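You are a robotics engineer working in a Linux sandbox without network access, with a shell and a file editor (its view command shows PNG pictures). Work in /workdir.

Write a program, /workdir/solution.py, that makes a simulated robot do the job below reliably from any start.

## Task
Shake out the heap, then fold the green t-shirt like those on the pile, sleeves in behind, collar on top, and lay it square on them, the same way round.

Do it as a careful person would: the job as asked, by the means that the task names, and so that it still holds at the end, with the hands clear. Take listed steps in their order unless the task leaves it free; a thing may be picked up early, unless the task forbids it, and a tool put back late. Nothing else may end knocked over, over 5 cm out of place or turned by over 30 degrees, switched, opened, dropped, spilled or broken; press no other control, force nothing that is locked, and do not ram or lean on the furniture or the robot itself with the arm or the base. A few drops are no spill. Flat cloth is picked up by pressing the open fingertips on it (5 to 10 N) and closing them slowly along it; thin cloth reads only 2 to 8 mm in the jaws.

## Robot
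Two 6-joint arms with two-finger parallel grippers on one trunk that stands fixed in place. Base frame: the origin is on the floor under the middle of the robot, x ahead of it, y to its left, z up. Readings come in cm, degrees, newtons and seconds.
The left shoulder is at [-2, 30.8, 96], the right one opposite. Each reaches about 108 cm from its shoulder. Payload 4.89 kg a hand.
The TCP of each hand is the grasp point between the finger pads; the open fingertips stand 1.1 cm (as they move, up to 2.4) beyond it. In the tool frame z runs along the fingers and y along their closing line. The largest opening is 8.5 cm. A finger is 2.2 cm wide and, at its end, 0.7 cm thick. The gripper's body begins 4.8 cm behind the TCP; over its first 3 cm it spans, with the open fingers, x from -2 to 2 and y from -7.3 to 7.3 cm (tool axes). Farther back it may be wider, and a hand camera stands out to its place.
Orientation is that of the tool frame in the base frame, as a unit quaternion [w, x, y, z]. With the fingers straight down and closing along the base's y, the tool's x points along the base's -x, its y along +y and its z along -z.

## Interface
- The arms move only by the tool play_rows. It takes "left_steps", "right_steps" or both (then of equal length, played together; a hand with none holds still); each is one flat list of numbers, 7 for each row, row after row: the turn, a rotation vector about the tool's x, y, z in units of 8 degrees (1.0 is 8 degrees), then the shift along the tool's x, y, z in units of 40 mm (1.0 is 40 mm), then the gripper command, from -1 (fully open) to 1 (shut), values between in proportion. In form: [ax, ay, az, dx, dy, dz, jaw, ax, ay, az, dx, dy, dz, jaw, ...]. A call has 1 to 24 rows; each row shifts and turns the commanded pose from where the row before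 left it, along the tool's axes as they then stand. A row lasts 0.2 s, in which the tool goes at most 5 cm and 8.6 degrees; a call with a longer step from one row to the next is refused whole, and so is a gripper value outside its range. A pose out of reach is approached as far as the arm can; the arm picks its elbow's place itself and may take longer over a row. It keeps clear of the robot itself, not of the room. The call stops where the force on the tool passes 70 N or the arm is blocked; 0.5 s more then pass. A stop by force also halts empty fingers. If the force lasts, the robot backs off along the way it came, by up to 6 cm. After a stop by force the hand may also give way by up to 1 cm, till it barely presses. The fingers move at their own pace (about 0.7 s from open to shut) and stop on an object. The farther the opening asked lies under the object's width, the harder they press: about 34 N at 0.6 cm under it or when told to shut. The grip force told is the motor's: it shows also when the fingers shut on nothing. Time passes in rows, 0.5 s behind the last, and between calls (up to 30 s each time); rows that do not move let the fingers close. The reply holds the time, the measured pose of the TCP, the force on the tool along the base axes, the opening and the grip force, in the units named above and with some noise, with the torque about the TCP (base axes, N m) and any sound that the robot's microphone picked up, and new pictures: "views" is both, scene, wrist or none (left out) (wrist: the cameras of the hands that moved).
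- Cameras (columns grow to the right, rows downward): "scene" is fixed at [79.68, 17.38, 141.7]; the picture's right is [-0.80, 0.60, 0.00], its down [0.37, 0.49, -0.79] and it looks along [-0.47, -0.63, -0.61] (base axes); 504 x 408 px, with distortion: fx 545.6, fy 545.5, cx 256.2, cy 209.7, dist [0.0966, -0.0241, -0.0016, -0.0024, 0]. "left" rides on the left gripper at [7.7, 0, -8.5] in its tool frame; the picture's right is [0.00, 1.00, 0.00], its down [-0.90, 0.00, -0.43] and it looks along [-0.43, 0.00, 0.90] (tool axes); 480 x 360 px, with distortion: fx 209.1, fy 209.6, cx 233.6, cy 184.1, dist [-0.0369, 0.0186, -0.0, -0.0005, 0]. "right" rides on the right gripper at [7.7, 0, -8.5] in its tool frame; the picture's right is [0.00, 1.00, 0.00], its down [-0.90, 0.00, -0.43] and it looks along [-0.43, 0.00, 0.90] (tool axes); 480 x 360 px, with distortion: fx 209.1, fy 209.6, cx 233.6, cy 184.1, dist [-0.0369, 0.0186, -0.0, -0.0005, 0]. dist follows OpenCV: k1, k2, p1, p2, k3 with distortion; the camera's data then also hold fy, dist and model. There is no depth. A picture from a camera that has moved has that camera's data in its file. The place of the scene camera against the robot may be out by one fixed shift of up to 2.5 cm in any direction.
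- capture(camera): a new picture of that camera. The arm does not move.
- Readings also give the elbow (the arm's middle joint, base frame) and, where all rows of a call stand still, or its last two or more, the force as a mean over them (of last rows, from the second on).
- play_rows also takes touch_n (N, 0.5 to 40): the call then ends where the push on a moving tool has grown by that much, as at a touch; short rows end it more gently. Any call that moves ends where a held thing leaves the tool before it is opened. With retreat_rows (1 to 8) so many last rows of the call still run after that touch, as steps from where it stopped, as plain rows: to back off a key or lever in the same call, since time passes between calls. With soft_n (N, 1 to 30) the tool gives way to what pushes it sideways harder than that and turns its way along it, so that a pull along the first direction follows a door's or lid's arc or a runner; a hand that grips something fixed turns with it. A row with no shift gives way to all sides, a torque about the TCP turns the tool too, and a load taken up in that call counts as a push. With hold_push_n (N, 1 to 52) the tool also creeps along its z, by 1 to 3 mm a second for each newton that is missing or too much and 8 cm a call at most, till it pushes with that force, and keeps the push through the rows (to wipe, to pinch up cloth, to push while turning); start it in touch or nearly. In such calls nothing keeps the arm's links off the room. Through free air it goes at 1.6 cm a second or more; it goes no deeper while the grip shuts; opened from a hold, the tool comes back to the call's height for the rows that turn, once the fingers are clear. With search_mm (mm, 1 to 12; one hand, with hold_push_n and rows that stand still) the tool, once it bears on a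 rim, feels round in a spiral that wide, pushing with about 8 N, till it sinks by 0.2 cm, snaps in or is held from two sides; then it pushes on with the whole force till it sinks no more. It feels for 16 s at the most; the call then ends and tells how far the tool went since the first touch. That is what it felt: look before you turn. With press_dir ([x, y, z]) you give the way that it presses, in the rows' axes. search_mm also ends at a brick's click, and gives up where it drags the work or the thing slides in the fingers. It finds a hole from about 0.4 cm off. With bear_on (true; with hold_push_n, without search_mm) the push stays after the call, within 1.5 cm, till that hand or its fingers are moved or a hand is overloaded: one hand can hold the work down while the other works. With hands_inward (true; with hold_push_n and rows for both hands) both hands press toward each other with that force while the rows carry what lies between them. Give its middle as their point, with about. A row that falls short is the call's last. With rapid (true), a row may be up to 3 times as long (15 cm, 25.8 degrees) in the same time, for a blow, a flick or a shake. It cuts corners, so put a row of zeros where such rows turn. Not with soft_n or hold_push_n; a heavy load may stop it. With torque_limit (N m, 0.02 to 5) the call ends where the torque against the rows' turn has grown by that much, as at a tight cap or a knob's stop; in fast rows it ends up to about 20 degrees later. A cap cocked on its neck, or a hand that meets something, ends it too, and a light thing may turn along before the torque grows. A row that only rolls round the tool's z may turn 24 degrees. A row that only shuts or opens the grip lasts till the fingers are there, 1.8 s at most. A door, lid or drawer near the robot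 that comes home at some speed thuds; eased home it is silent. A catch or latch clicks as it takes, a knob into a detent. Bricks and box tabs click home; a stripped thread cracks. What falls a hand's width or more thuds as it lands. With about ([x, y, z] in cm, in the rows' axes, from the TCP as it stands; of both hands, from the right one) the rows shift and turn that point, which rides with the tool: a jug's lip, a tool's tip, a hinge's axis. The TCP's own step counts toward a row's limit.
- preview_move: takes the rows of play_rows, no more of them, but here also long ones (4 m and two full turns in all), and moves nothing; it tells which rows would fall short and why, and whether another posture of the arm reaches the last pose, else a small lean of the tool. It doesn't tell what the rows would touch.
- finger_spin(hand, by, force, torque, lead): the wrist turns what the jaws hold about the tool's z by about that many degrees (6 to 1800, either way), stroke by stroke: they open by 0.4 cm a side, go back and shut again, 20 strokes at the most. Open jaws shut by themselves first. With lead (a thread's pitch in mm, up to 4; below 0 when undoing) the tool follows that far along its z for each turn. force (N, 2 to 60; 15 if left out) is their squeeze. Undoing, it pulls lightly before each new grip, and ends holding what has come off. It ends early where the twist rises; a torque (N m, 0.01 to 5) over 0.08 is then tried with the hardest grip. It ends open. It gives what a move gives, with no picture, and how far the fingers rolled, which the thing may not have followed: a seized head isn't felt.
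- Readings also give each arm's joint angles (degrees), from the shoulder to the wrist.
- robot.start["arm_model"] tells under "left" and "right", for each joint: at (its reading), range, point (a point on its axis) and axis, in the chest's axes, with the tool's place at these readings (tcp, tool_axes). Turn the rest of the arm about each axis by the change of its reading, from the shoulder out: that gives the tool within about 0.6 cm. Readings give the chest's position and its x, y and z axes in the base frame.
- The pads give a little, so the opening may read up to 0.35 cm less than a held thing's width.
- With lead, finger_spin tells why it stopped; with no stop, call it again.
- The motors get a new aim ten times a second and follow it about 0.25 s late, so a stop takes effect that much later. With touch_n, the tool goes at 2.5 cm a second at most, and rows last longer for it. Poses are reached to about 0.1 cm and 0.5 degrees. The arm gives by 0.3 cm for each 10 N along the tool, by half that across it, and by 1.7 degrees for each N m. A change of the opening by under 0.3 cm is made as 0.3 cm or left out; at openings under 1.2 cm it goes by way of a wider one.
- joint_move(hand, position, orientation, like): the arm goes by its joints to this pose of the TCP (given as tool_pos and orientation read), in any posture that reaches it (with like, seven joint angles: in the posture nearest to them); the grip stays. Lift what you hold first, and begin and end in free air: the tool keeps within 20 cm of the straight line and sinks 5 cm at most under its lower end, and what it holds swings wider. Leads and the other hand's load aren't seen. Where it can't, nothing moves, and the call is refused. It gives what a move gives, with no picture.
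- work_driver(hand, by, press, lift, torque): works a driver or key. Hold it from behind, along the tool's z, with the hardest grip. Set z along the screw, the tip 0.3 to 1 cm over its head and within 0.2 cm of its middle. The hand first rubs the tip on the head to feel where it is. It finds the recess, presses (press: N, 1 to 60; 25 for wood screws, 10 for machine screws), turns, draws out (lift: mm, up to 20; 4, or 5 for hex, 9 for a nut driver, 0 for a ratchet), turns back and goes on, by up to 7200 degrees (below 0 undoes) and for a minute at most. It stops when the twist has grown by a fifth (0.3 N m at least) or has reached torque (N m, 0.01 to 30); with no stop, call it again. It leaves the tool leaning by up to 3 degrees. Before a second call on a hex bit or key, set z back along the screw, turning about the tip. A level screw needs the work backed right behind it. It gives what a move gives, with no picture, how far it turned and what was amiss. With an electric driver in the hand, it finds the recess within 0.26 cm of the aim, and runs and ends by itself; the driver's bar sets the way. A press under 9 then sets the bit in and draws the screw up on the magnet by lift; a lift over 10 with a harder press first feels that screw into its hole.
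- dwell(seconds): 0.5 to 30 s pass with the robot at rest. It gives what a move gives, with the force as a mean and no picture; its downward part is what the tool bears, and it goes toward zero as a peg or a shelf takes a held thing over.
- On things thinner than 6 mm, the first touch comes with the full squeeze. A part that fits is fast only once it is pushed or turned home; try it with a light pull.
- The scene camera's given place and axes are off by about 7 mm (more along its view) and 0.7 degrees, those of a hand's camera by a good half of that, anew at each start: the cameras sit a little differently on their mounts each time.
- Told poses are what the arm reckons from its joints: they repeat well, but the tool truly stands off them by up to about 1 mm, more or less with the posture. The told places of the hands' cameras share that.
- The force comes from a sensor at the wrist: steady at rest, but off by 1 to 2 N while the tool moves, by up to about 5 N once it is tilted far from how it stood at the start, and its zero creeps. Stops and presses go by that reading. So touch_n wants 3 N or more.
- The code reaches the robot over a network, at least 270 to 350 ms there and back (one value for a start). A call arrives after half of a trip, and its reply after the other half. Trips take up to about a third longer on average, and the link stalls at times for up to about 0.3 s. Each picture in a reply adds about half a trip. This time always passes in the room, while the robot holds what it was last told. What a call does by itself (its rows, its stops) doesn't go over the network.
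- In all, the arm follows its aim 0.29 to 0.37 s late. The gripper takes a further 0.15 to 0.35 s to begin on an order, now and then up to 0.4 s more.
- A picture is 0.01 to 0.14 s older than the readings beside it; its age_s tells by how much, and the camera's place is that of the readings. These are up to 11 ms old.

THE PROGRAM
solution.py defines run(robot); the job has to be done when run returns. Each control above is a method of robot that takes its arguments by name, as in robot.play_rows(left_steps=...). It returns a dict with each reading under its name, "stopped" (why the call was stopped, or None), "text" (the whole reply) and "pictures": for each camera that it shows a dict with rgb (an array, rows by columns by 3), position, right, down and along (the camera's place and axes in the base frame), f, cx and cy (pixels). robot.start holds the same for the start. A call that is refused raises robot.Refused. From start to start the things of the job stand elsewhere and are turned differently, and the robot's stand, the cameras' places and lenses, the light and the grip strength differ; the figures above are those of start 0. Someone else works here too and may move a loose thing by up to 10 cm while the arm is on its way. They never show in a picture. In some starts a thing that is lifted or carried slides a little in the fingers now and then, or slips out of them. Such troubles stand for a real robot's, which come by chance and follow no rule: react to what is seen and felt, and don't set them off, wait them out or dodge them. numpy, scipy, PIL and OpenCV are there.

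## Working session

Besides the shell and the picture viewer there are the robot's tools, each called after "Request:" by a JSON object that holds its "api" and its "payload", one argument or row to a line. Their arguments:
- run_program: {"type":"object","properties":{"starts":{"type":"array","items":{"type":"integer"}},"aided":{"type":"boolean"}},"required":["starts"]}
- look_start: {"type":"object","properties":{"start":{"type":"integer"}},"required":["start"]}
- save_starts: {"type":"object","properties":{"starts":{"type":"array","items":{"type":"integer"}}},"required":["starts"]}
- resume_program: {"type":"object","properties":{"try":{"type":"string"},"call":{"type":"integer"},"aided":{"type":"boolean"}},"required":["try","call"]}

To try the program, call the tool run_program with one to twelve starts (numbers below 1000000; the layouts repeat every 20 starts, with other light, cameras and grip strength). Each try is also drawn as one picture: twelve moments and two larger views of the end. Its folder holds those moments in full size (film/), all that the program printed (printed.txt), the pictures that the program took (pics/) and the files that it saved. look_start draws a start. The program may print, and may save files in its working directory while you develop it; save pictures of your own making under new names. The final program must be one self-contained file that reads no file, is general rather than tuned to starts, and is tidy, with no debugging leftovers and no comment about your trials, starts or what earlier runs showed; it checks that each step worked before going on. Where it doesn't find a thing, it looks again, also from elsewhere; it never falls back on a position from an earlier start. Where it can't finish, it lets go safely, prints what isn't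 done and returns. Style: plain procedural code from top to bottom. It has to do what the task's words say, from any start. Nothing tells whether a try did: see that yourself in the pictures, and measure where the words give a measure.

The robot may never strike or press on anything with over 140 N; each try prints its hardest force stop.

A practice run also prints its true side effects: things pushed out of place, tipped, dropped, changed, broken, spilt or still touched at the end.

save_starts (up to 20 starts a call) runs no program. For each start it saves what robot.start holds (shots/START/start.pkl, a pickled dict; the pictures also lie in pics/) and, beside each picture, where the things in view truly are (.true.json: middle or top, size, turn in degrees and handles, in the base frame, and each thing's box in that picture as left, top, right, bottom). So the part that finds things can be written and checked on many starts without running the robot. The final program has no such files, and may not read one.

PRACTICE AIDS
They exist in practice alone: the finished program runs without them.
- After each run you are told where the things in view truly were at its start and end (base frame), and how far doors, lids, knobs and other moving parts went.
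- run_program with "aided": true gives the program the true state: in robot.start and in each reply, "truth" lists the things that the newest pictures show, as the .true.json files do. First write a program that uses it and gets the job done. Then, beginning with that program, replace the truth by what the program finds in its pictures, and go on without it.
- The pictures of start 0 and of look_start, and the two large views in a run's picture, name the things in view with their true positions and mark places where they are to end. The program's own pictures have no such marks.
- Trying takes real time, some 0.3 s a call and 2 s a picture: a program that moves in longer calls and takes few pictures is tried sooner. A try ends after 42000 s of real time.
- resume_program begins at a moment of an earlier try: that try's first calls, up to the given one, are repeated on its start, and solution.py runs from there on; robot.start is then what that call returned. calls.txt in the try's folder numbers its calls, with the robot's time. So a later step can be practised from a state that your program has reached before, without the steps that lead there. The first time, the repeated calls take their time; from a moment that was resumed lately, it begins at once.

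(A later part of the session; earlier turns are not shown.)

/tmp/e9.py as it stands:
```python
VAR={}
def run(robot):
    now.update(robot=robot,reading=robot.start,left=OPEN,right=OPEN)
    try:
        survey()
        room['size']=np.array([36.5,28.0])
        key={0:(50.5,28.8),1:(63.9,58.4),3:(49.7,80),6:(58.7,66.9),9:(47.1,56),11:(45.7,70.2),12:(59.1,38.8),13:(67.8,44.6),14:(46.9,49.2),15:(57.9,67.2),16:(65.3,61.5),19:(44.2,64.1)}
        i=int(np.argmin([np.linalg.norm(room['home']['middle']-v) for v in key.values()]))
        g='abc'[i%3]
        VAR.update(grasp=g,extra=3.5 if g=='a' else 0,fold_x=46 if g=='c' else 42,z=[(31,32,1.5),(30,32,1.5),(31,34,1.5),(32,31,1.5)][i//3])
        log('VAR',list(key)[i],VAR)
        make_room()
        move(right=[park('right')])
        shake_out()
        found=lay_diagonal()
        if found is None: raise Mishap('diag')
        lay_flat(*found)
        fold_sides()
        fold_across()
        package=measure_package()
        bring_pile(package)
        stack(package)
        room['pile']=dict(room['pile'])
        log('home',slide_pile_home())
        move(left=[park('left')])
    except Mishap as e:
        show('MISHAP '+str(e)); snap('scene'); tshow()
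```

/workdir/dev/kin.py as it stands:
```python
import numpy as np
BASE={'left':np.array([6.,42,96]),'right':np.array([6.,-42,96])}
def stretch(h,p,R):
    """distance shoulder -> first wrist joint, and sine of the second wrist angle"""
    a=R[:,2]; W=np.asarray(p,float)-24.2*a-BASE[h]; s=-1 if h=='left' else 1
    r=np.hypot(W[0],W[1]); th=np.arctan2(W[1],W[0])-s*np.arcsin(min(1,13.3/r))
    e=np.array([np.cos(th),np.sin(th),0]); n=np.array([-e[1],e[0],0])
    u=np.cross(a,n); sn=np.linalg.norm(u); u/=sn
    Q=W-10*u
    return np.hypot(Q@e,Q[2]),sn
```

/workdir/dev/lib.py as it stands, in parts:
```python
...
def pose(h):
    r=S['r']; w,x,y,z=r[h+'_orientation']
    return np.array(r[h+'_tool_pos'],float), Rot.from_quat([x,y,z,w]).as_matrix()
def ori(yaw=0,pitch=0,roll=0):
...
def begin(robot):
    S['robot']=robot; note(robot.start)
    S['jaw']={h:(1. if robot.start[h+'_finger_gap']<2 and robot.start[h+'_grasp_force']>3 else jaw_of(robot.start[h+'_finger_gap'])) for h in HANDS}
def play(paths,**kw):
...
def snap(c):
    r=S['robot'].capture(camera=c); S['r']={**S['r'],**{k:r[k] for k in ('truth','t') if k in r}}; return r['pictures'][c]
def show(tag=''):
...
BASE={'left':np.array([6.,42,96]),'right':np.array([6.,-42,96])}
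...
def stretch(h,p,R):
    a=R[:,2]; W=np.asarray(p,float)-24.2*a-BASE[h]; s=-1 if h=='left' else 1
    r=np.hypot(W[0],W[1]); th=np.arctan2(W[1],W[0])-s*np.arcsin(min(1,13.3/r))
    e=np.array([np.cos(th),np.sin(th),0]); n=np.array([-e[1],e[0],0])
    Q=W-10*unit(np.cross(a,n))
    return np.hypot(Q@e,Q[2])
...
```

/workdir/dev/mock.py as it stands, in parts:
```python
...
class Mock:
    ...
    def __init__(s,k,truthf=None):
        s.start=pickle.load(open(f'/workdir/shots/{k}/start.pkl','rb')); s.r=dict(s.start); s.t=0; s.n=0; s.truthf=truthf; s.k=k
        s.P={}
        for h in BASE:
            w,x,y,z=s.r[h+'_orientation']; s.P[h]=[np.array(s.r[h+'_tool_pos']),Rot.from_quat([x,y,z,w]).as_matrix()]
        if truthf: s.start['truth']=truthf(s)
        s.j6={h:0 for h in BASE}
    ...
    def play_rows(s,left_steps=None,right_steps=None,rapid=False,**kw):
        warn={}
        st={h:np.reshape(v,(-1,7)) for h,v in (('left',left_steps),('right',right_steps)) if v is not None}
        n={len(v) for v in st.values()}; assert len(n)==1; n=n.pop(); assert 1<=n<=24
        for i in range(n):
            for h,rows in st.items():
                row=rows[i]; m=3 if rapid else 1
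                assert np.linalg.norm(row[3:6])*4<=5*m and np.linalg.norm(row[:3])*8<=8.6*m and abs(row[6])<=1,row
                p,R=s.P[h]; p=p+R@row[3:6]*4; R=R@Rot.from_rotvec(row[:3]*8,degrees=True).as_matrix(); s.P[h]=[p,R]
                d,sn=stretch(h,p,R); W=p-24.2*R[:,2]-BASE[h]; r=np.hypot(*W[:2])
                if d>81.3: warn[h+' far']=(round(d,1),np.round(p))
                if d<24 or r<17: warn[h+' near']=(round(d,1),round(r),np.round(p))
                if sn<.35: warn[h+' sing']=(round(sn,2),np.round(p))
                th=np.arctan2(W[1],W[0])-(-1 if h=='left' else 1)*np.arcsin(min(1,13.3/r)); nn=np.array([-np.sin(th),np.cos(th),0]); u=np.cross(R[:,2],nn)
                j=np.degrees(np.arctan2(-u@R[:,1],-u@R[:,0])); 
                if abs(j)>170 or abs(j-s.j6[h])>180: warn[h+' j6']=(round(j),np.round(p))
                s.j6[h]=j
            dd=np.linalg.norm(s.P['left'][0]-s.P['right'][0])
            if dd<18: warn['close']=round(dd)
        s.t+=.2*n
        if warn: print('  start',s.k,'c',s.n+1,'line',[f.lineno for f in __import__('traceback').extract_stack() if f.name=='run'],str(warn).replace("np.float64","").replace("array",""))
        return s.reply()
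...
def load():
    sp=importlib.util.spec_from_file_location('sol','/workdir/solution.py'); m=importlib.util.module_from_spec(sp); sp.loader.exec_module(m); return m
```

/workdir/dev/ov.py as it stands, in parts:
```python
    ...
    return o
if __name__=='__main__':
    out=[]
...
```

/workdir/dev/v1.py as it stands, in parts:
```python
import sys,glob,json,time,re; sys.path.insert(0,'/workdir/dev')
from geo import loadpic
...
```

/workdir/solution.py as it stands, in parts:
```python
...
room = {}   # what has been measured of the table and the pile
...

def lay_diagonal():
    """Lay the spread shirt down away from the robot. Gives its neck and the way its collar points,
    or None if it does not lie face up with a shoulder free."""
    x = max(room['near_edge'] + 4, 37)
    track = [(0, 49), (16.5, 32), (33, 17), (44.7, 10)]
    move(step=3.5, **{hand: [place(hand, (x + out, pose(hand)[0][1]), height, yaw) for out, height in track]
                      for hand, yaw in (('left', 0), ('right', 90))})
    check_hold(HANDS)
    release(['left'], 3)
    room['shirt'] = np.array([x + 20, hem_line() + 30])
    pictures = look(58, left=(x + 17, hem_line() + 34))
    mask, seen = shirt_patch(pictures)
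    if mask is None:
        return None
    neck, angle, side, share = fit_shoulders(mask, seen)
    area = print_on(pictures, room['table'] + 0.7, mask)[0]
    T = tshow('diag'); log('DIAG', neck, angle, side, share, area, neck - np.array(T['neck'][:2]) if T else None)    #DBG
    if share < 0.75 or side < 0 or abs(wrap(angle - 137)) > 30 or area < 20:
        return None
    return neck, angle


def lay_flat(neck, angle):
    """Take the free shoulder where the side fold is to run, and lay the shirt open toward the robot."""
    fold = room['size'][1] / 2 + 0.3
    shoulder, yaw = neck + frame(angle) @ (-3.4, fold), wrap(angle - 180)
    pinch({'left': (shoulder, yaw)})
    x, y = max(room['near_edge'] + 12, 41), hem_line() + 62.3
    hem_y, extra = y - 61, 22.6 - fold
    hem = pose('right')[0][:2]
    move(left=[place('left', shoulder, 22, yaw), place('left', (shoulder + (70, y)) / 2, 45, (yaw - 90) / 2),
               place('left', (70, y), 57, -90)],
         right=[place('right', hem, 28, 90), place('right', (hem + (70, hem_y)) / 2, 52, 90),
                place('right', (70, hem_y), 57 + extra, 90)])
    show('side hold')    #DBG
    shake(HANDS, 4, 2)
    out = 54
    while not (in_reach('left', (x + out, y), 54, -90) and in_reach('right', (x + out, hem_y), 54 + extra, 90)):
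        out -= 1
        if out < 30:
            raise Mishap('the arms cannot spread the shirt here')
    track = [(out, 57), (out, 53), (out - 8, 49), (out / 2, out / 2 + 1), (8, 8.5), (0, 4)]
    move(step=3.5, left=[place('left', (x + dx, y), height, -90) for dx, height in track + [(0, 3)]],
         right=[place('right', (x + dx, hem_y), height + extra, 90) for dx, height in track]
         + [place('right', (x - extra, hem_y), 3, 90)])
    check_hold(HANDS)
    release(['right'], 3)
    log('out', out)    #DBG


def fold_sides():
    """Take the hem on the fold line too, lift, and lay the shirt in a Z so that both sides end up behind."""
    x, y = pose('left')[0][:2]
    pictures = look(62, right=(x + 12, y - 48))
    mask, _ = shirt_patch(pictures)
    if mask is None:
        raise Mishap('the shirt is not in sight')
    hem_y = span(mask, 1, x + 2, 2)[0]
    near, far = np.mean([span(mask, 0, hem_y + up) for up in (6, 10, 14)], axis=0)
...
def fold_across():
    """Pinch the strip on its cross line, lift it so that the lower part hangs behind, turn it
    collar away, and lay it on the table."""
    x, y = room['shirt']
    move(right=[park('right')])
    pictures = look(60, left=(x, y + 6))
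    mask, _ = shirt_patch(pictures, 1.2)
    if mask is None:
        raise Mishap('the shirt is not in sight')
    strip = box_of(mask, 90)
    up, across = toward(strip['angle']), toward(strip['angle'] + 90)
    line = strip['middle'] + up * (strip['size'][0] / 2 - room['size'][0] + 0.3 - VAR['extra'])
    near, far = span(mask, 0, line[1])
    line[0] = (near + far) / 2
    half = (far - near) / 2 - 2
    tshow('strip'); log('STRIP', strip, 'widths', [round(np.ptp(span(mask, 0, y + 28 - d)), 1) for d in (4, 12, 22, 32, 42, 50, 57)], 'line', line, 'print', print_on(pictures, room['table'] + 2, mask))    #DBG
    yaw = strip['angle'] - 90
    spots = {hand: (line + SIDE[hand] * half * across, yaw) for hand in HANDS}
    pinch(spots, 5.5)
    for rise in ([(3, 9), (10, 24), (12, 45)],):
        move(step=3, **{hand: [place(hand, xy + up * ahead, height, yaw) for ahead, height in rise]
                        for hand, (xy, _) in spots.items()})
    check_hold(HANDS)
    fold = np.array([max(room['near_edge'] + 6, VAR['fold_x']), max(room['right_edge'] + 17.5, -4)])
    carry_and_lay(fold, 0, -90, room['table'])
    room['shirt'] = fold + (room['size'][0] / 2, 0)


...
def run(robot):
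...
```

```bash
cd /workdir; cat > dev/m9.py <<'E'
import sys,pickle,numpy as np,json,os,importlib.util,traceback,cv2,time
from scipy.spatial.transform import Rotation as Rot
sys.path.insert(0,'/workdir/dev')
from kin import stretch,BASE
L={}; exec(open('/workdir/dev/lib.py').read()+open('/workdir/dev/lib2.py').read()+open('/workdir/dev/lib3.py').read(),L)
LAYS={0:(50.5,28.8,12,-50,23,56.3,-37.7),1:(63.9,58.4,15,-20,33.5,77.7,-8.1),2:(62.9,55.9,-13,-20.5,37.5,74.8,-9.2),3:(49.7,80,13,1,23.5,56.8,19.2),4:(56.2,52.7,-4,-25,33,71,-4),5:(49.9,24.9,-7,-50.5,23,55.5,-36.8),6:(58.7,66.9,-10,-15,28,61,3),7:(51.3,64.1,-1,-15.5,23,61.6,6.7),8:(55.5,65.9,-6,-9.5,33,71.4,9.3),9:(47.1,56,11,-25.5,18,51.3,-4.8),10:(54.4,64.9,-18,-10,25,63,11),11:(45.7,70.2,-8,-5,18.5,60.8,13.3),12:(59.1,38.8,17,-35,27.5,62.9,-19.6),13:(67.8,44.6,14,-35.5,38.5,78.5,-20.5),14:(46.9,49.2,-1,-25,18,59.5,-4.2),15:(57.9,67.2,20,-15.5,28.5,63.3,7.2),16:(65.3,61.5,-19,-15.5,38.5,71,-1),17:(60.3,98.1,-10,20,35,76.6,36.8),18:(50.4,46.6,10,-29.5,23,64.5,-12.3),19:(44.2,64.1,5,-14.5,18.5,58.2,-.6)}
def fr(a): a=np.radians(a); return np.array([[np.cos(a),-np.sin(a)],[np.sin(a),np.cos(a)]])
HALF=[(0,0),(4,.5),(7.6,2.2),(9,.8),(21,-4.5),(37,-15.3),(29.7,-28),(24.7,-26),(24,-65.5)]
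def sym(h): h=np.array(h,float)[:,::-1]; return np.vstack([h,h[::-1]*(1,-1)])
SHIRT=sym(HALF); FOLD=lambda L,W=28:sym([(0,0),(7.6,2.2),(9,.8),(W/2,-1.5),(W/2,2.2-L)])
PRINT=[np.array([(-15,-7),(-15,7),(-21,7),(-19,-7)],float),np.array([(-23,-9),(-23,9),(-25,9),(-25,-9)],float)]
class Refused(Exception): pass
class Mock:
    Refused=Refused
    def __init__(s,k,m):
        s.start=pickle.load(open(f'/workdir/shots/{k}/start.pkl','rb')); s.r=dict(s.start); s.t=0; s.n=0; s.k=k; s.m=m; s.P={}; s.J={h:-1 for h in BASE}
        for h in BASE:
            w,x,y,z=s.r[h+'_orientation']; s.P[h]=[np.array(s.r[h+'_tool_pos']),Rot.from_quat([x,y,z,w]).as_matrix()]
        s.j6={h:0 for h in BASE}; v=LAYS[k]; s.pile=[np.array(v[:2]),v[2]]; s.yr,s.xn=v[3:5]; s.onpile=False
        s.shirt=(np.array([(12*np.cos(a)*(1+.2*(i==1)),12*np.sin(a)*(1+.2*(i==1))) for i,a in enumerate(np.arange(8)*np.pi/4)]),np.array(v[5:7]),0,False)
        p=s.start['pictures']['left']; u,v=np.meshgrid(np.arange(480),np.arange(360)); s.ray=np.dstack([(u-p['cx'])/p['f'],(v-p['cy'])/p['fy'],1+0*u])
    def stack(s): return [f.name for f in traceback.extract_stack()]
    def reply(s,stopped=None):
        r=dict(s.r); s.n+=1; s.t+=.9; r['t']=round(s.t,1); r['stopped']=stopped
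        for h in BASE:
            r[h+'_tool_pos']=np.round(s.P[h][0],2).tolist(); x,y,z,w=Rot.from_matrix(s.P[h][1]).as_quat(); r[h+'_orientation']=[w,x,y,z]
            r[h+'_finger_gap']=max(.3,(1-s.J[h])*4.25); r[h+'_grasp_force']=30 if s.J[h]==1 else 0
        return r
    def play_rows(s,left_steps=None,right_steps=None,rapid=False,**kw):
        warn={}; st={h:np.reshape(v,(-1,7)) for h,v in (('left',left_steps),('right',right_steps)) if v is not None}
        n={len(v) for v in st.values()}; assert len(n)==1; n=n.pop(); assert 1<=n<=24; names=s.stack(); stop=None; was=dict(s.J)
        for i in range(n):
            for h,rows in st.items():
                row=rows[i]; m=3 if rapid else 1
                assert np.linalg.norm(row[3:6])*4<=5*m and np.linalg.norm(row[:3])*8<=8.6*m and abs(row[6])<=1,row
                p,R=s.P[h]; p=p+R@row[3:6]*4; R=R@Rot.from_rotvec(row[:3]*8,degrees=True).as_matrix(); s.P[h]=[p,R]; s.J[h]=row[6]
                if 'touch_n' in kw:
                    lo=75.1+(1-row[6])*2.1*abs(R[2,1])
                    if p[2]<lo: p[2]=lo; stop='touch'
                d,sn=stretch(h,p,R); W=p-24.2*R[:,2]-BASE[h]; r=np.hypot(*W[:2])
                if d>81.3: warn[h+' far']=max(warn.get(h+' far',(0,)),(round(d,1),np.round(p).tolist()))
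                if d<24 or r<17: warn[h+' near']=(round(d,1),round(r),np.round(p))
                if sn<.35: warn[h+' sing']=(round(sn,2),np.round(p))
                th=np.arctan2(W[1],W[0])-(-1 if h=='left' else 1)*np.arcsin(min(1,13.3/r)); nn=np.array([-np.sin(th),np.cos(th),0]); u=np.cross(R[:,2],nn)
                j=np.degrees(np.arctan2(-u@R[:,1],-u@R[:,0]))
                if abs(j)>170 or abs(j-s.j6[h])>180: warn[h+' j6']=(round(j),np.round(p))
                s.j6[h]=j
            G=L['gaps'](L['links']('left',*s.P['left'])[0],L['links']('right',*s.P['right'])[0]); c=G.min()
            if c<4:
                a,b=np.unravel_index(G.argmin(),G.shape); warn['clear']=min(warn.get('clear',(99,)),(round(c,1),L['NAMES'][a],L['NAMES'][b]))
            if stop: break
        s.t+=.2*n
        if warn: print('  start',s.k,[(f.name,f.lineno) for f in traceback.extract_stack() if 'solution' in f.filename and f.name not in ('play','move','run')][-2:],str(warn).replace("np.float64","").replace("array",""))
        if 'release' in names and any(was[h]==1 and s.J[h]<1 for h in st):
            l,r=s.P['left'][0][:2],s.P['right'][0][:2]
            if 'lay_diagonal' in names: s.shirt=(np.vstack([SHIRT[:8],[(-65.5,24)],SHIRT[12:]]),l+(-31.5,-14),137,True)
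            elif 'lay_flat' in names: s.shirt=(SHIRT,l+(14.3,3.4),90,True)
            elif 'fold_sides' in names: s.shirt=(FOLD(67.7),l+(13.6,3.4),90,True)
            elif 'carry_and_lay' in names:
                a=np.degrees(np.arctan2(*(l-r)[::-1]))-90; s.shirt=(FOLD(36.5),(l+r)/2+fr(a)@(33.8,0),a,True); s.onpile=s.P['left'][0][2]>80
        return s.reply(stop)
    def dwell(s,seconds): s.t+=seconds; return s.reply()
    def capture(s,camera):
        s.t+=.6
        if camera=='scene': return {'pictures':s.start['pictures']}
        p,R=s.P[camera]; pic=dict(s.start['pictures']['left']); pic['dist']=[0]*5
        A=np.array([[0,1,0],[-.9026,0,-.4305],[-.4305,0,.9026]])@R.T; o=p+R@(7.7,0,-8.5); pic.update(position=o,right=A[0],down=A[1],along=A[2])
        d=s.ray@A; im=np.full((360,480,3),(80,72,68),np.uint8)
        def poly(P,z,col):
            c=(np.c_[P,np.full(len(P),z)]-o)@A.T
            if (c[:,2]>1).all(): cv2.fillPoly(im,[np.round((c[:,:2]/c[:,2:]*(pic['f'],pic['fy'])+(pic['cx'],pic['cy']))*16).astype(np.int32)],col,cv2.LINE_AA,4)
        q=o+d*((74-o[2])/np.minimum(d[...,2:],-1e-3)); im[(q[...,0]>s.xn)&(q[...,0]<s.xn+80)&(q[...,1]>s.yr)&(q[...,1]<s.yr+160)]=(170,174,172)
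        c,a=s.pile; poly(np.array([(1,1),(1,-1),(-1,-1),(-1,1)])*(19,15.5)@fr(a).T+c,74.9,(160,110,60))
        for P,c,a,pr,z in ((FOLD(35,27.7),c+fr(a)@(15.3,0),a,True,78),(*s.shirt,80.5 if s.onpile else 75)):
            poly(P@fr(a).T+c,z,(75,150,122))
            for Q in PRINT*pr: poly(Q@fr(a).T+c,z+.2,(230,230,225))
        pic['rgb']=im; return {'pictures':{camera:pic}}
def load():
    sp=importlib.util.spec_from_file_location('sol','/workdir/solution.py'); m=importlib.util.module_from_spec(sp); sp.loader.exec_module(m); return m
def go(k):
    m=load(); r=Mock(k,m); pp=m.push_path
    def push_path(mid,a):
        path,c=pp(mid,a); old=m.room['pile']; turn=path[-1][1]-path[0][1]
        if r.onpile: r.shirt=(r.shirt[0],c+fr(turn)@(r.shirt[1]-old['middle']),r.shirt[2]+turn,True)
        r.pile=[r.pile[0]+c-old['middle'],r.pile[1]+turn]; return path,c
    m.push_path=push_path; m.lowest_tip=lambda pics,hold:hold+(-.5,-9,-76.5)
    m.run(r); print(k,'t',round(r.t),r.n,[l.strip()[:90] for l in open('log.txt') if 'MISHAP' in l])
if __name__=='__main__':
    os.makedirs('/tmp/m',exist_ok=True); os.chdir('/tmp/m')
    for k in map(int,sys.argv[1:]): open('log.txt','w'); go(k)
E
time python3 dev/m9.py 14; cut -c1-250 /tmp/m/log.txt
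```

```text
  start 14 [('stack', 809)] {'right near': ((23.6), 33, ([ 43., -15.,  81.]))}
14 t 281 88 []
table t 20.8 | l [52.88, 22.94, 75.1] F[0.0, 0.0, 0.0] gap 8.5 g 0 | r [50.11, -23.0, 131.3] F[0.0, 0.0, 0.0] gap 8.5 g 0
  pile {'middle': array([46.49, 49.23]), 'angle': -0.86, 'size': array([34.99, 28.52]), 'fullness': 0.98} None
SURVEY {'table': 74.0, 'pile': {'middle': array([46.49, 49.23]), 'angle': np.float64(-0.861709158872897), 'size': array([34.99, 28.52]), 'fullness': np.float64(0.9792670274291025)}, 'shirt': array([59.26, -3.37]), 'pile_top': 78.2, 'right_edge': -25.
VAR 14 {'grasp': 'c', 'extra': 0, 'fold_x': 46, 'z': (31, 34, 1.5)}
PUSH from [46.49 49.23] -0.86 to (48, np.float64(65.88336149410073)) -0.43 expected [48.   65.88]
pushed t 34.6 | l [46.72, 49.33, 75.7] F[0.0, 0.0, 0.0] gap 8.5 g 0 | r [50.11, -23.0, 131.3] F[0.0, 0.0, 0.0] gap 8.5 g 0
  pile {'middle': array([48.  , 65.87]), 'angle': -0.14, 'size': array([34.78, 28.51]), 'fullness': 0.98} None
CORNER [68.39  4.64] None
pinched t 60.1 | l [68.33, 4.64, 77.3] F[0.0, 0.0, 0.0] gap 0.3 g 30 | r [48.0, -35.12, 116.0] F[0.0, 0.0, 0.0] gap 8.5 g 0
high t 67.3 | l [62.0, 5.0, 171.0] F[0.0, 0.0, 0.0] gap 0.3 g 30 | r [33.99, -2.51, 112.0] F[0.0, 0.0, 0.0] gap 8.5 g 0
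TIP [61.5 -4.  94.5] None
air grasp t 82.1 | l [62.0, 5.0, 171.0] F[0.0, 0.0, 0.0] gap 0.3 g 30 | r [61.84, -3.72, 96.07] F[0.0, 0.0, 0.0] gap 0.3 g 30
spread t 85.8 | l [52.0, 35.6, 132.0] F[0.0, 0.0, 0.0] gap 0.3 g 30 | r [52.0, -37.83, 132.0] F[0.0, 0.0, 0.0] gap 0.3 g 30
DIAG [49.7  21.42] 137.74 1 1.0 115.72 None
pinched t 105.9 | l [42.55, 8.6, 77.3] F[0.0, 0.0, 0.0] gap 0.3 g 30 | r [81.7, -37.83, 84.0] F[0.0, 0.0, 0.0] gap 0.3 g 30
side hold t 110.6 | l [70.0, 39.18, 131.0] F[0.0, 0.0, 0.0] gap 0.3 g 30 | r [70.0, -21.82, 139.3] F[0.0, 0.0, 0.0] gap 0.3 g 30
out 54
FLAT A 41.0 39.18 hem_y -23.0 edges 31.0 79.75 48.75 B [ 41.08 -21.  ]
pinched t 135.6 | l [41.0, 39.18, 77.0] F[0.0, 0.0, 0.0] gap 0.3 g 30 | r [41.08, -21.06, 77.3] F[0.0, 0.0, 0.0] gap 0.3 g 30
STRIP {'middle': array([46.75, 10.38]), 'angle': 90.0, 'size': array([66.5 , 28.25]), 'fullness': 1.0} widths [np.float64(28.0), np.float64(28.0), np.float64(28.0), np.float64(28.0), np.float64(28.0), np.float64(28.0), np.float64(28.0)] line [46.75  
pinched t 166.9 | l [34.69, 7.43, 77.3] F[0.0, 0.0, 0.0] gap 0.3 g 30 | r [58.69, 7.43, 77.3] F[0.0, 0.0, 0.0] gap 0.3 g 30
over t 177.8 | l [83.5, 8.0, 116.5] F[0.0, 0.0, 0.0] gap 0.3 g 30 | r [83.5, -16.0, 116.5] F[0.0, 0.0, 0.0] gap 0.3 g 30
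laid t 185.2 | l [46.0, 8.0, 77.6] F[0.0, 0.0, 0.0] gap 0.3 g 30 | r [46.0, -16.0, 77.6] F[0.0, 0.0, 0.0] gap 0.3 g 30
PACKAGE {'middle': array([63.24, -3.98]), 'angle': -0.34, 'size': array([35.67, 28.22]), 'fullness': 0.98, 'print': array([-3.2 ,  0.43])} 102.28
PUSH from [48.   65.87] -0.14 to [56.   30.02] -6 expected [56.   30.03]
pushed t 211.0 | l [54.0, 46.89, 75.7] F[0.0, 0.0, 0.0] gap 8.5 g 0 | r [48.0, -35.11, 116.0] F[0.0, 0.0, 0.0] gap 2.5 g 0
  pile {'middle': array([56.02, 30.09]), 'angle': -6.42, 'size': array([34.87, 28.63]), 'fullness': 0.98} None
scoop down t 227.1 | l [43.48, 7.75, 76.85] F[0.0, 0.0, 0.0] gap 5.0 g 0 | r [43.34, -15.48, 76.85] F[0.0, 0.0, 0.0] gap 5.0 g 0
scooped t 231.3 | l [47.48, 7.73, 76.95] F[0.0, 0.0, 0.0] gap 0.3 g 30 | r [47.34, -15.5, 76.95] F[0.0, 0.0, 0.0] gap 0.3 g 30
over t 241.8 | l [77.76, 39.33, 120.7] F[0.0, 0.0, 0.0] gap 0.3 g 30 | r [75.16, 16.26, 120.7] F[0.0, 0.0, 0.0] gap 0.3 g 30
laid t 249.4 | l [40.5, 43.52, 81.8] F[0.0, 0.0, 0.0] gap 0.3 g 30 | r [37.9, 20.46, 81.8] F[0.0, 0.0, 0.0] gap 0.3 g 30
STACK {'middle': array([56.45, 30.05]), 'angle': -6.3, 'size': array([36.42, 28.97]), 'fullness': 0.98} rel [0.43 0.  ] print [-2.89  0.31] 110.01
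PUSH from [56.02 30.09] -6.42 to [46.49 49.23] -0.86 expected [47.39 49.16]
pushed t 272.7 | l [56.87, 32.4, 75.7] F[0.0, 0.0, 0.0] gap 8.5 g 0 | r [48.0, -35.12, 116.0] F[0.0, 0.0, 0.0] gap 2.5 g 0
  pile {'middle': array([47.87, 49.14]), 'angle': -0.78, 'size': array([38.27, 30.31]), 'fullness': 0.98} None
home True
real	0m3.812s
user	0m3.619s
sys	0m0.276s
```

```bash
cd /workdir && ls -la . src dev && cp /tmp/e9.py dev/e9.py 2>/dev/null; cat src/a_head.py
```

```text
.:
total 80
drwxr-xr-x  9 agent agent  4096 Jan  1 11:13 .
drwxr-xr-x 22 root  root   4096 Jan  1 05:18 ..
drwxr-xr-x  2 agent agent  4096 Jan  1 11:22 dev
drwxr-xr-x  2 agent agent  4096 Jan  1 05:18 pics
drwxr-xr-x 91 agent agent  4096 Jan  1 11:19 runs
drwxr-xr-x 22 agent agent  4096 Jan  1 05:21 shots
-rw-r--r--  1 agent agent 41886 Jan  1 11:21 solution.py
drwxr-xr-x  2 agent agent  4096 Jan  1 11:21 src
drwxr-xr-x  3 agent agent  4096 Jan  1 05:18 start0
drwxr-xr-x  2 agent agent  4096 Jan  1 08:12 view

dev:
total 120
drwxr-xr-x 2 agent agent 4096 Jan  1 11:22 .
drwxr-xr-x 9 agent agent 4096 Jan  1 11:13 ..
-rw-r--r-- 1 agent agent 1231 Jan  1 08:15 arm.py
-rw-r--r-- 1 agent agent  981 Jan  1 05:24 e1.py
-rw-r--r-- 1 agent agent 1132 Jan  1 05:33 e2.py
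-rw-r--r-- 1 agent agent  232 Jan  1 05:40 e3.py
-rw-r--r-- 1 agent agent 2124 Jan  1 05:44 e4.py
-rw-r--r-- 1 agent agent 7444 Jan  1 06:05 e5.py
-rw-r--r-- 1 agent agent 7207 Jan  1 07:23 e6.py
-rw-r--r-- 1 agent agent  956 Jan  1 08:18 e7.py
-rw-r--r-- 1 agent agent 1452 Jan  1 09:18 e8a.py
-rw-r--r-- 1 agent agent 1347 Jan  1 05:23 geo.py
-rw-r--r-- 1 agent agent  510 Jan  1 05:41 kin.py
-rw-r--r-- 1 agent agent 8274 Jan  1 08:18 lib.py
-rw-r--r-- 1 agent agent 3236 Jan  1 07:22 lib2.py
-rw-r--r-- 1 agent agent 3171 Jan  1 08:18 lib3.py
-rw-r--r-- 1 agent agent  785 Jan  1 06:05 m5.py
-rw-r--r-- 1 agent agent  910 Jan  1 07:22 m6.py
-rw-r--r-- 1 agent agent 7422 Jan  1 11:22 m9.py
-rw-r--r-- 1 agent agent 2860 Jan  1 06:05 mock.py
-rw-r--r-- 1 agent agent  728 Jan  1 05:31 mont.py
-rw-r--r-- 1 agent agent  883 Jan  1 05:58 ov.py
-rw-r--r-- 1 agent agent 1005 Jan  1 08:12 st2.py
-rw-r--r-- 1 agent agent  897 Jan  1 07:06 stages.py
-rw-r--r-- 1 agent agent 1126 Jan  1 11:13 v1.py

src:
total 64
drwxr-xr-x 2 agent agent  4096 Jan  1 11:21 .
drwxr-xr-x 9 agent agent  4096 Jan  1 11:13 ..
-rw-r--r-- 1 agent agent  2332 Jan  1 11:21 a_head.py
-rw-r--r-- 1 agent agent  9458 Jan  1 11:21 b_vision.py
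-rw-r--r-- 1 agent agent  8445 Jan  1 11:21 c_motion.py
-rw-r--r-- 1 agent agent  5497 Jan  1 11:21 d_pile.py
-rw-r--r-- 1 agent agent  1070 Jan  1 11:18 dbg.py
-rw-r--r-- 1 agent agent 13953 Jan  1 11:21 e_fold.py
"""Shake out a heaped t-shirt, fold it like the shirts on the pile and lay it on them.

Lengths are in cm and angles in degrees, in the robot's base frame.
"""
import cv2
import numpy as np
from scipy import ndimage, optimize
from scipy.spatial.transform import Rotation

HANDS = ('left', 'right')
SIDE = {'left': 1, 'right': -1}
ARM_BASE = {'left': np.array([6.0, 42.0, 96.0]), 'right': np.array([6.0, -42.0, 96.0])}
UP = np.array([0.0, 0.0, 1.0])
OPEN, SHUT = 8.5, 0.0
CAMERA = np.array([7.7, 0.0, -8.5])

# The ways in which a hand may swing and twist away from a wanted orientation to ease the arm.
SWINGS = Rotation.concatenate([
    Rotation.from_rotvec([(a, b, 0) for a in range(-90, 91, 3) for b in range(-90, 91, 3) if np.hypot(a, b) <= 95],
                         degrees=True) * Rotation.from_euler('z', twist, degrees=True)
    for twist in (0, -12, 12, -25, 25)])
SWING_SIZES, SWINGS = np.degrees(SWINGS.magnitude()), SWINGS.as_matrix()

# Half the outline of the flat shirt, as (sideways, up) from the middle of the back of its neck.
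OUTLINE = np.array([(0, 0), (4, 0.5), (7.6, 2.2), (9, 0.8), (21, -4.5), (37, -15.3), (29.7, -28), (24.7, -26)])
SLEEVE_TIP = np.array([34.5, -15.3])
HEM_LEVEL = -65.5
HALF_WIDTH = 24.0
BOARD_RIM = np.array([3.2, 3.2])    # how much longer and wider the board is than the shirts on it

# The map on which pictures are laid out, as seen from straight above.
CELL = 0.25
MAP_ORIGIN = np.array([10.0, -80.0])
MAP = MAP_ORIGIN + CELL * np.stack(np.mgrid[:460, :880], axis=-1)

now = {}    # the robot, its latest readings and the openings last asked of its jaws
room = {}   # what has been measured of the table and the pile


class Mishap(Exception):
    """A step did not work out."""


# ---------------------------------------------------------------- geometry

def toward(angle):
    return np.array([np.cos(np.radians(angle)), np.sin(np.radians(angle))])


def angle_of(vector):
    return np.degrees(np.arctan2(vector[1], vector[0]))


def wrap(angle, around=0, period=360):
    return (angle - around + period / 2) % period - period / 2 + around


def frame(angle):
    return np.column_stack([toward(angle), toward(angle + 90)])


def unit(vector):
    return np.asarray(vector, float) / np.linalg.norm(vector)


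def point(xy, z):
    return np.array([xy[0], xy[1], z], float)
```

```bash
cd /workdir && cat src/b_vision.py
```

```text
# ---------------------------------------------------------------- seeing

def sample(picture, image, points):
    """The image's values where the points (rows x columns x 3) show; NaN where the hand hides them."""
    axes = np.array([picture['right'], picture['down'], picture['along']], np.float32)
    local = (points - np.array(picture['position'])).astype(np.float32) @ axes.T
    depth = np.maximum(local[..., 2], 0.1)
    x, y = np.clip(local[..., 0] / depth, -2, 2), np.clip(local[..., 1] / depth, -2, 2)
    k1, k2, p1, p2, k3 = picture['dist']
    r2 = x * x + y * y
    gain = 1 + r2 * (k1 + r2 * (k2 + r2 * k3))
    column = (x * gain + 2 * p1 * x * y + p2 * (r2 + 2 * x * x)) * picture['f'] + picture['cx']
    row = (y * gain + p1 * (r2 + 2 * y * y) + 2 * p2 * x * y) * picture['fy'] + picture['cy']
    values = cv2.remap(image, column.astype(np.float32), row.astype(np.float32), cv2.INTER_LINEAR,
                       borderValue=np.nan)
    values[(y > 0.6) | ((y > 0.12) & (np.abs(x) > 0.33)) | (r2 > 2.5) | (depth < 5)] = np.nan
    return values


def green_image(picture):
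    """About 1 on the green cloth and 0 elsewhere."""
    red, green, blue = cv2.split(np.log(cv2.GaussianBlur(picture['rgb'].astype(np.float32), (3, 3), 0) + 8))
    tint = green - 0.6 * red - 0.4 * blue
    tint[blue > green + 0.12] = 0
    return np.clip((tint - 0.03) / 0.31, 0, 1)


def level(z):
    return np.dstack([MAP, np.full(MAP.shape[:2], z)])


def green_maps(pictures, z):
    return np.array([sample(picture, green_image(picture), level(z)) for picture in pictures])


def patches(mask):
    """The sizeable connected parts of a mask with their holes filled, the largest first."""
    labels, count = ndimage.label(cv2.morphologyEx(mask.astype(np.uint8), cv2.MORPH_OPEN, np.ones((3, 3))))
    areas = np.bincount(labels.ravel())[1:] * CELL ** 2
    return [ndimage.binary_fill_holes(labels == k + 1) for k in np.argsort(-areas) if areas[k] > 100]


def box_of(mask, near_angle=0):
    """Middle, angle, size (along that angle, across it) and fullness of the rectangle a patch forms."""
    points = MAP[mask]
    angle = wrap(cv2.minAreaRect(points.astype(np.float32))[2], near_angle, 90)
    for _ in range(2):
        local = points @ frame(angle)
        low, high = local.min(axis=0), local.max(axis=0)
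        stations = np.linspace(0.8 * low[0] + 0.2 * high[0], 0.2 * low[0] + 0.8 * high[0], 12)
        cuts = [local[np.abs(local[:, 0] - station) < 0.5, 1] for station in stations]
        sides = np.array([(cut.min(), cut.max()) for cut in cuts])
        turn = np.degrees(np.arctan(np.polyfit(stations, sides.mean(axis=1), 1)[0]))
        angle += turn
    angle -= turn
    across = np.median(sides, axis=0)
    along = np.percentile(local[:, 0], [0.5, 99.5])
    size = np.array([along[1] - along[0], across[1] - across[0]]) + CELL
    middle = frame(angle) @ [along.mean(), across.mean()]
    inside = (np.abs((points - middle) @ frame(angle)) < size / 2 + 1).all(axis=1)
    fullness = min(inside.sum() * CELL ** 2 / size.prod(), inside.mean())
    return {'middle': middle, 'angle': angle, 'size': size, 'fullness': fullness}


def within(box, margin):
    local = (MAP - box['middle']) @ frame(box['angle'])
    return (np.abs(local) < box['size'] / 2 + margin).all(axis=-1)


def height_by_parallax(pictures, middle, guess):
    """The height at which two pictures agree best on the print around a place."""
    patch = middle + CELL * np.stack(np.mgrid[-44:44, -44:44], axis=-1)
    images = [green_image(picture) for picture in pictures]
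    heights = guess + np.arange(-15, 15, 0.2)
    scores = []
    for z in heights:
        points = np.dstack([patch, np.full(patch.shape[:2], z)])
        a, b = (np.nan_to_num(sample(p, image, points), nan=1).ravel() for p, image in zip(pictures, images))
        scores.append(np.mean((a - a.mean()) * (b - b.mean())) / (a.std() * b.std() + 1e-4))
    return heights[np.argmax(scores)]


def table_edge(pictures, axis, inside, span):
    """Going down one axis from a place on the table, the first straight step in brightness."""
    places = np.arange(inside, inside - 75, -CELL)
    grid = np.meshgrid(places, np.arange(*span, 0.5), indexing='ij')
    points = np.dstack([grid[axis], grid[1 - axis], np.full(grid[0].shape, room['table'])])
    steps = []
    for picture in pictures:
        light = np.log(picture['rgb'].astype(np.float32).mean(axis=2) + 10)
        light[green_image(picture) > 0.4] = np.nan
        light = sample(picture, light, points)
        steps.append(light[6:] - light[:-6])
    steps = np.ma.masked_invalid(np.hstack(steps))
    strength = np.abs(np.ma.median(steps, axis=1).filled(0)) * (steps.count(axis=1) > 25)
    strength = ndimage.gaussian_filter1d(strength, 2)
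    if strength.max() < 0.08:
        raise Mishap('an edge of the table is not to be seen')
    first = np.argmax(strength > min(0.12, 0.5 * strength.max()))
    return places[3 + first + np.argmax(strength[first:first + 10])]


def shirt_patch(pictures, height=0.7):
    """The loose shirt's patch on the table (None if there is none), and which cells were in view."""
    maps = green_maps(pictures, room['table'] + height)
    found = patches((maps > 0.5).any(axis=0) & ~within(room['pile'], 3))
    return (found[0] if found else None), ~np.isnan(maps).all(axis=0)


def outermost(mask, middle, bias):
    """A place on the table just inside the patch's tip that is farthest from the middle, biased one way."""
    usable = (ndimage.distance_transform_edt(mask) * CELL >= 1.3) & (MAP[..., 0] < 96)
    usable &= (MAP[..., 1] > room['right_edge'] + 2.5) & (MAP[..., 0] > max(room['near_edge'] + 2.5, 28))
    if not usable.any():
        raise Mishap('no part of the shirt can be pinched')
    places = MAP[usable]
    score = np.linalg.norm(places - middle, axis=1) + (places - middle) @ bias
    near = np.linalg.norm(places - places[np.argmax(score)], axis=1) < 3
    return places[near & (score > score.max() - 0.8)].mean(axis=0)


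def outline_points(side):
    """Points along the neck, both shoulders and one sleeve, and the outward normals there."""
    corners = np.vstack([OUTLINE[4:0:-1] * (-1, 1), OUTLINE])
    points, normals = [], []
    for a, b in zip(corners, corners[1:]):
        count = int(np.ceil(np.linalg.norm(b - a)))
        points += [a + (b - a) * (k + 0.5) / count for k in range(count)]
        normals += [unit((a[1] - b[1], b[0] - a[0]))] * count
    return np.array(points)[:, ::-1] * (1, side), np.array(normals)[:, ::-1] * (1, side)


def fit_shoulders(mask, seen):
    """Neck, direction of the collar, side of the spread sleeve and the share of the outline that fits."""
    depth = CELL * (ndimage.distance_transform_edt(mask) - ndimage.distance_transform_edt(~mask))
    coarse = np.where(mask, 1, -1 * seen)[::4, ::4].astype(np.float32)
    best = (-np.inf,)
    for side in (1, -1):
        points, normals = outline_points(side)
        for angle in range(0, 360, 5):
            kernel = np.zeros((91, 91), np.float32)
            for offset in (-2.5, -1.2, 1.2, 2.5):
                cells = np.rint((points + offset * normals) @ frame(angle).T).astype(int) + 45
                np.add.at(kernel, tuple(cells.T), -np.sign(offset))
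            score = cv2.filter2D(coarse, -1, kernel, borderType=cv2.BORDER_CONSTANT)
            if score.max() > best[0]:
                best = (score.max(), MAP_ORIGIN + np.unravel_index(np.argmax(score), score.shape), angle, side)
    _, neck, angle, side = best
    points = outline_points(side)[0]

    def misfit(guess):
        cells = ((guess[:2] + points @ frame(guess[2]).T - MAP_ORIGIN) / CELL).T
        return ndimage.map_coordinates(depth, cells, order=1, mode='nearest')

    result = optimize.least_squares(misfit, [*neck, angle], loss='cauchy', f_scale=0.5, diff_step=1e-3).x
    return result[:2], result[2], side, np.mean(np.abs(misfit(result)) < 1.2)


def print_on(pictures, z, mask):
    """The area of the white print inside a patch, and the print's middle."""
    green = np.nan_to_num(np.fmax.reduce(green_maps(pictures, z)), nan=1)
    white = np.clip(1 - green / 0.7, 0, 1) * (ndimage.distance_transform_edt(mask) * CELL > 2)
    return white.sum() * CELL ** 2, (MAP * white[..., None]).sum(axis=(0, 1)) / max(white.sum(), 1)


def span(mask, axis, station, width=1.0):
    """Where a patch begins and ends along one axis, on a band across the other."""
    places = MAP[mask & (np.abs(MAP[..., 1 - axis] - station) < width), axis]
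    if len(places) < 20:
        raise Mishap('the shirt does not lie where it was laid')
    return places.min(), places.max()


def lowest_tip(pictures, hold):
    """The lowest point of the cloth hanging from a hold, carved from several views; None if unseen."""
    x, y, z = np.meshgrid(np.arange(-22, 22, 0.5) + hold[0], np.arange(-22, 22, 0.5) + hold[1],
                          np.arange(room['table'] + 7, hold[2] - 40, 0.5), indexing='ij')
    points = np.stack([x, y, z], axis=-1).reshape(-1, x.shape[2], 3)
    solid = np.all([sample(p, green_image(p), points) > 0.5 for p in pictures], axis=0).reshape(x.shape)
    labels, count = ndimage.label(solid, np.ones((3, 3, 3)))
    if count == 0 or solid.sum() < 500:
        return None
    body = points.reshape(*x.shape, 3)[labels == 1 + np.argmax(np.bincount(labels.ravel())[1:])]
    lowest = body[:, 2].min()
    return point(body[body[:, 2] < lowest + 2].mean(axis=0), lowest)
```

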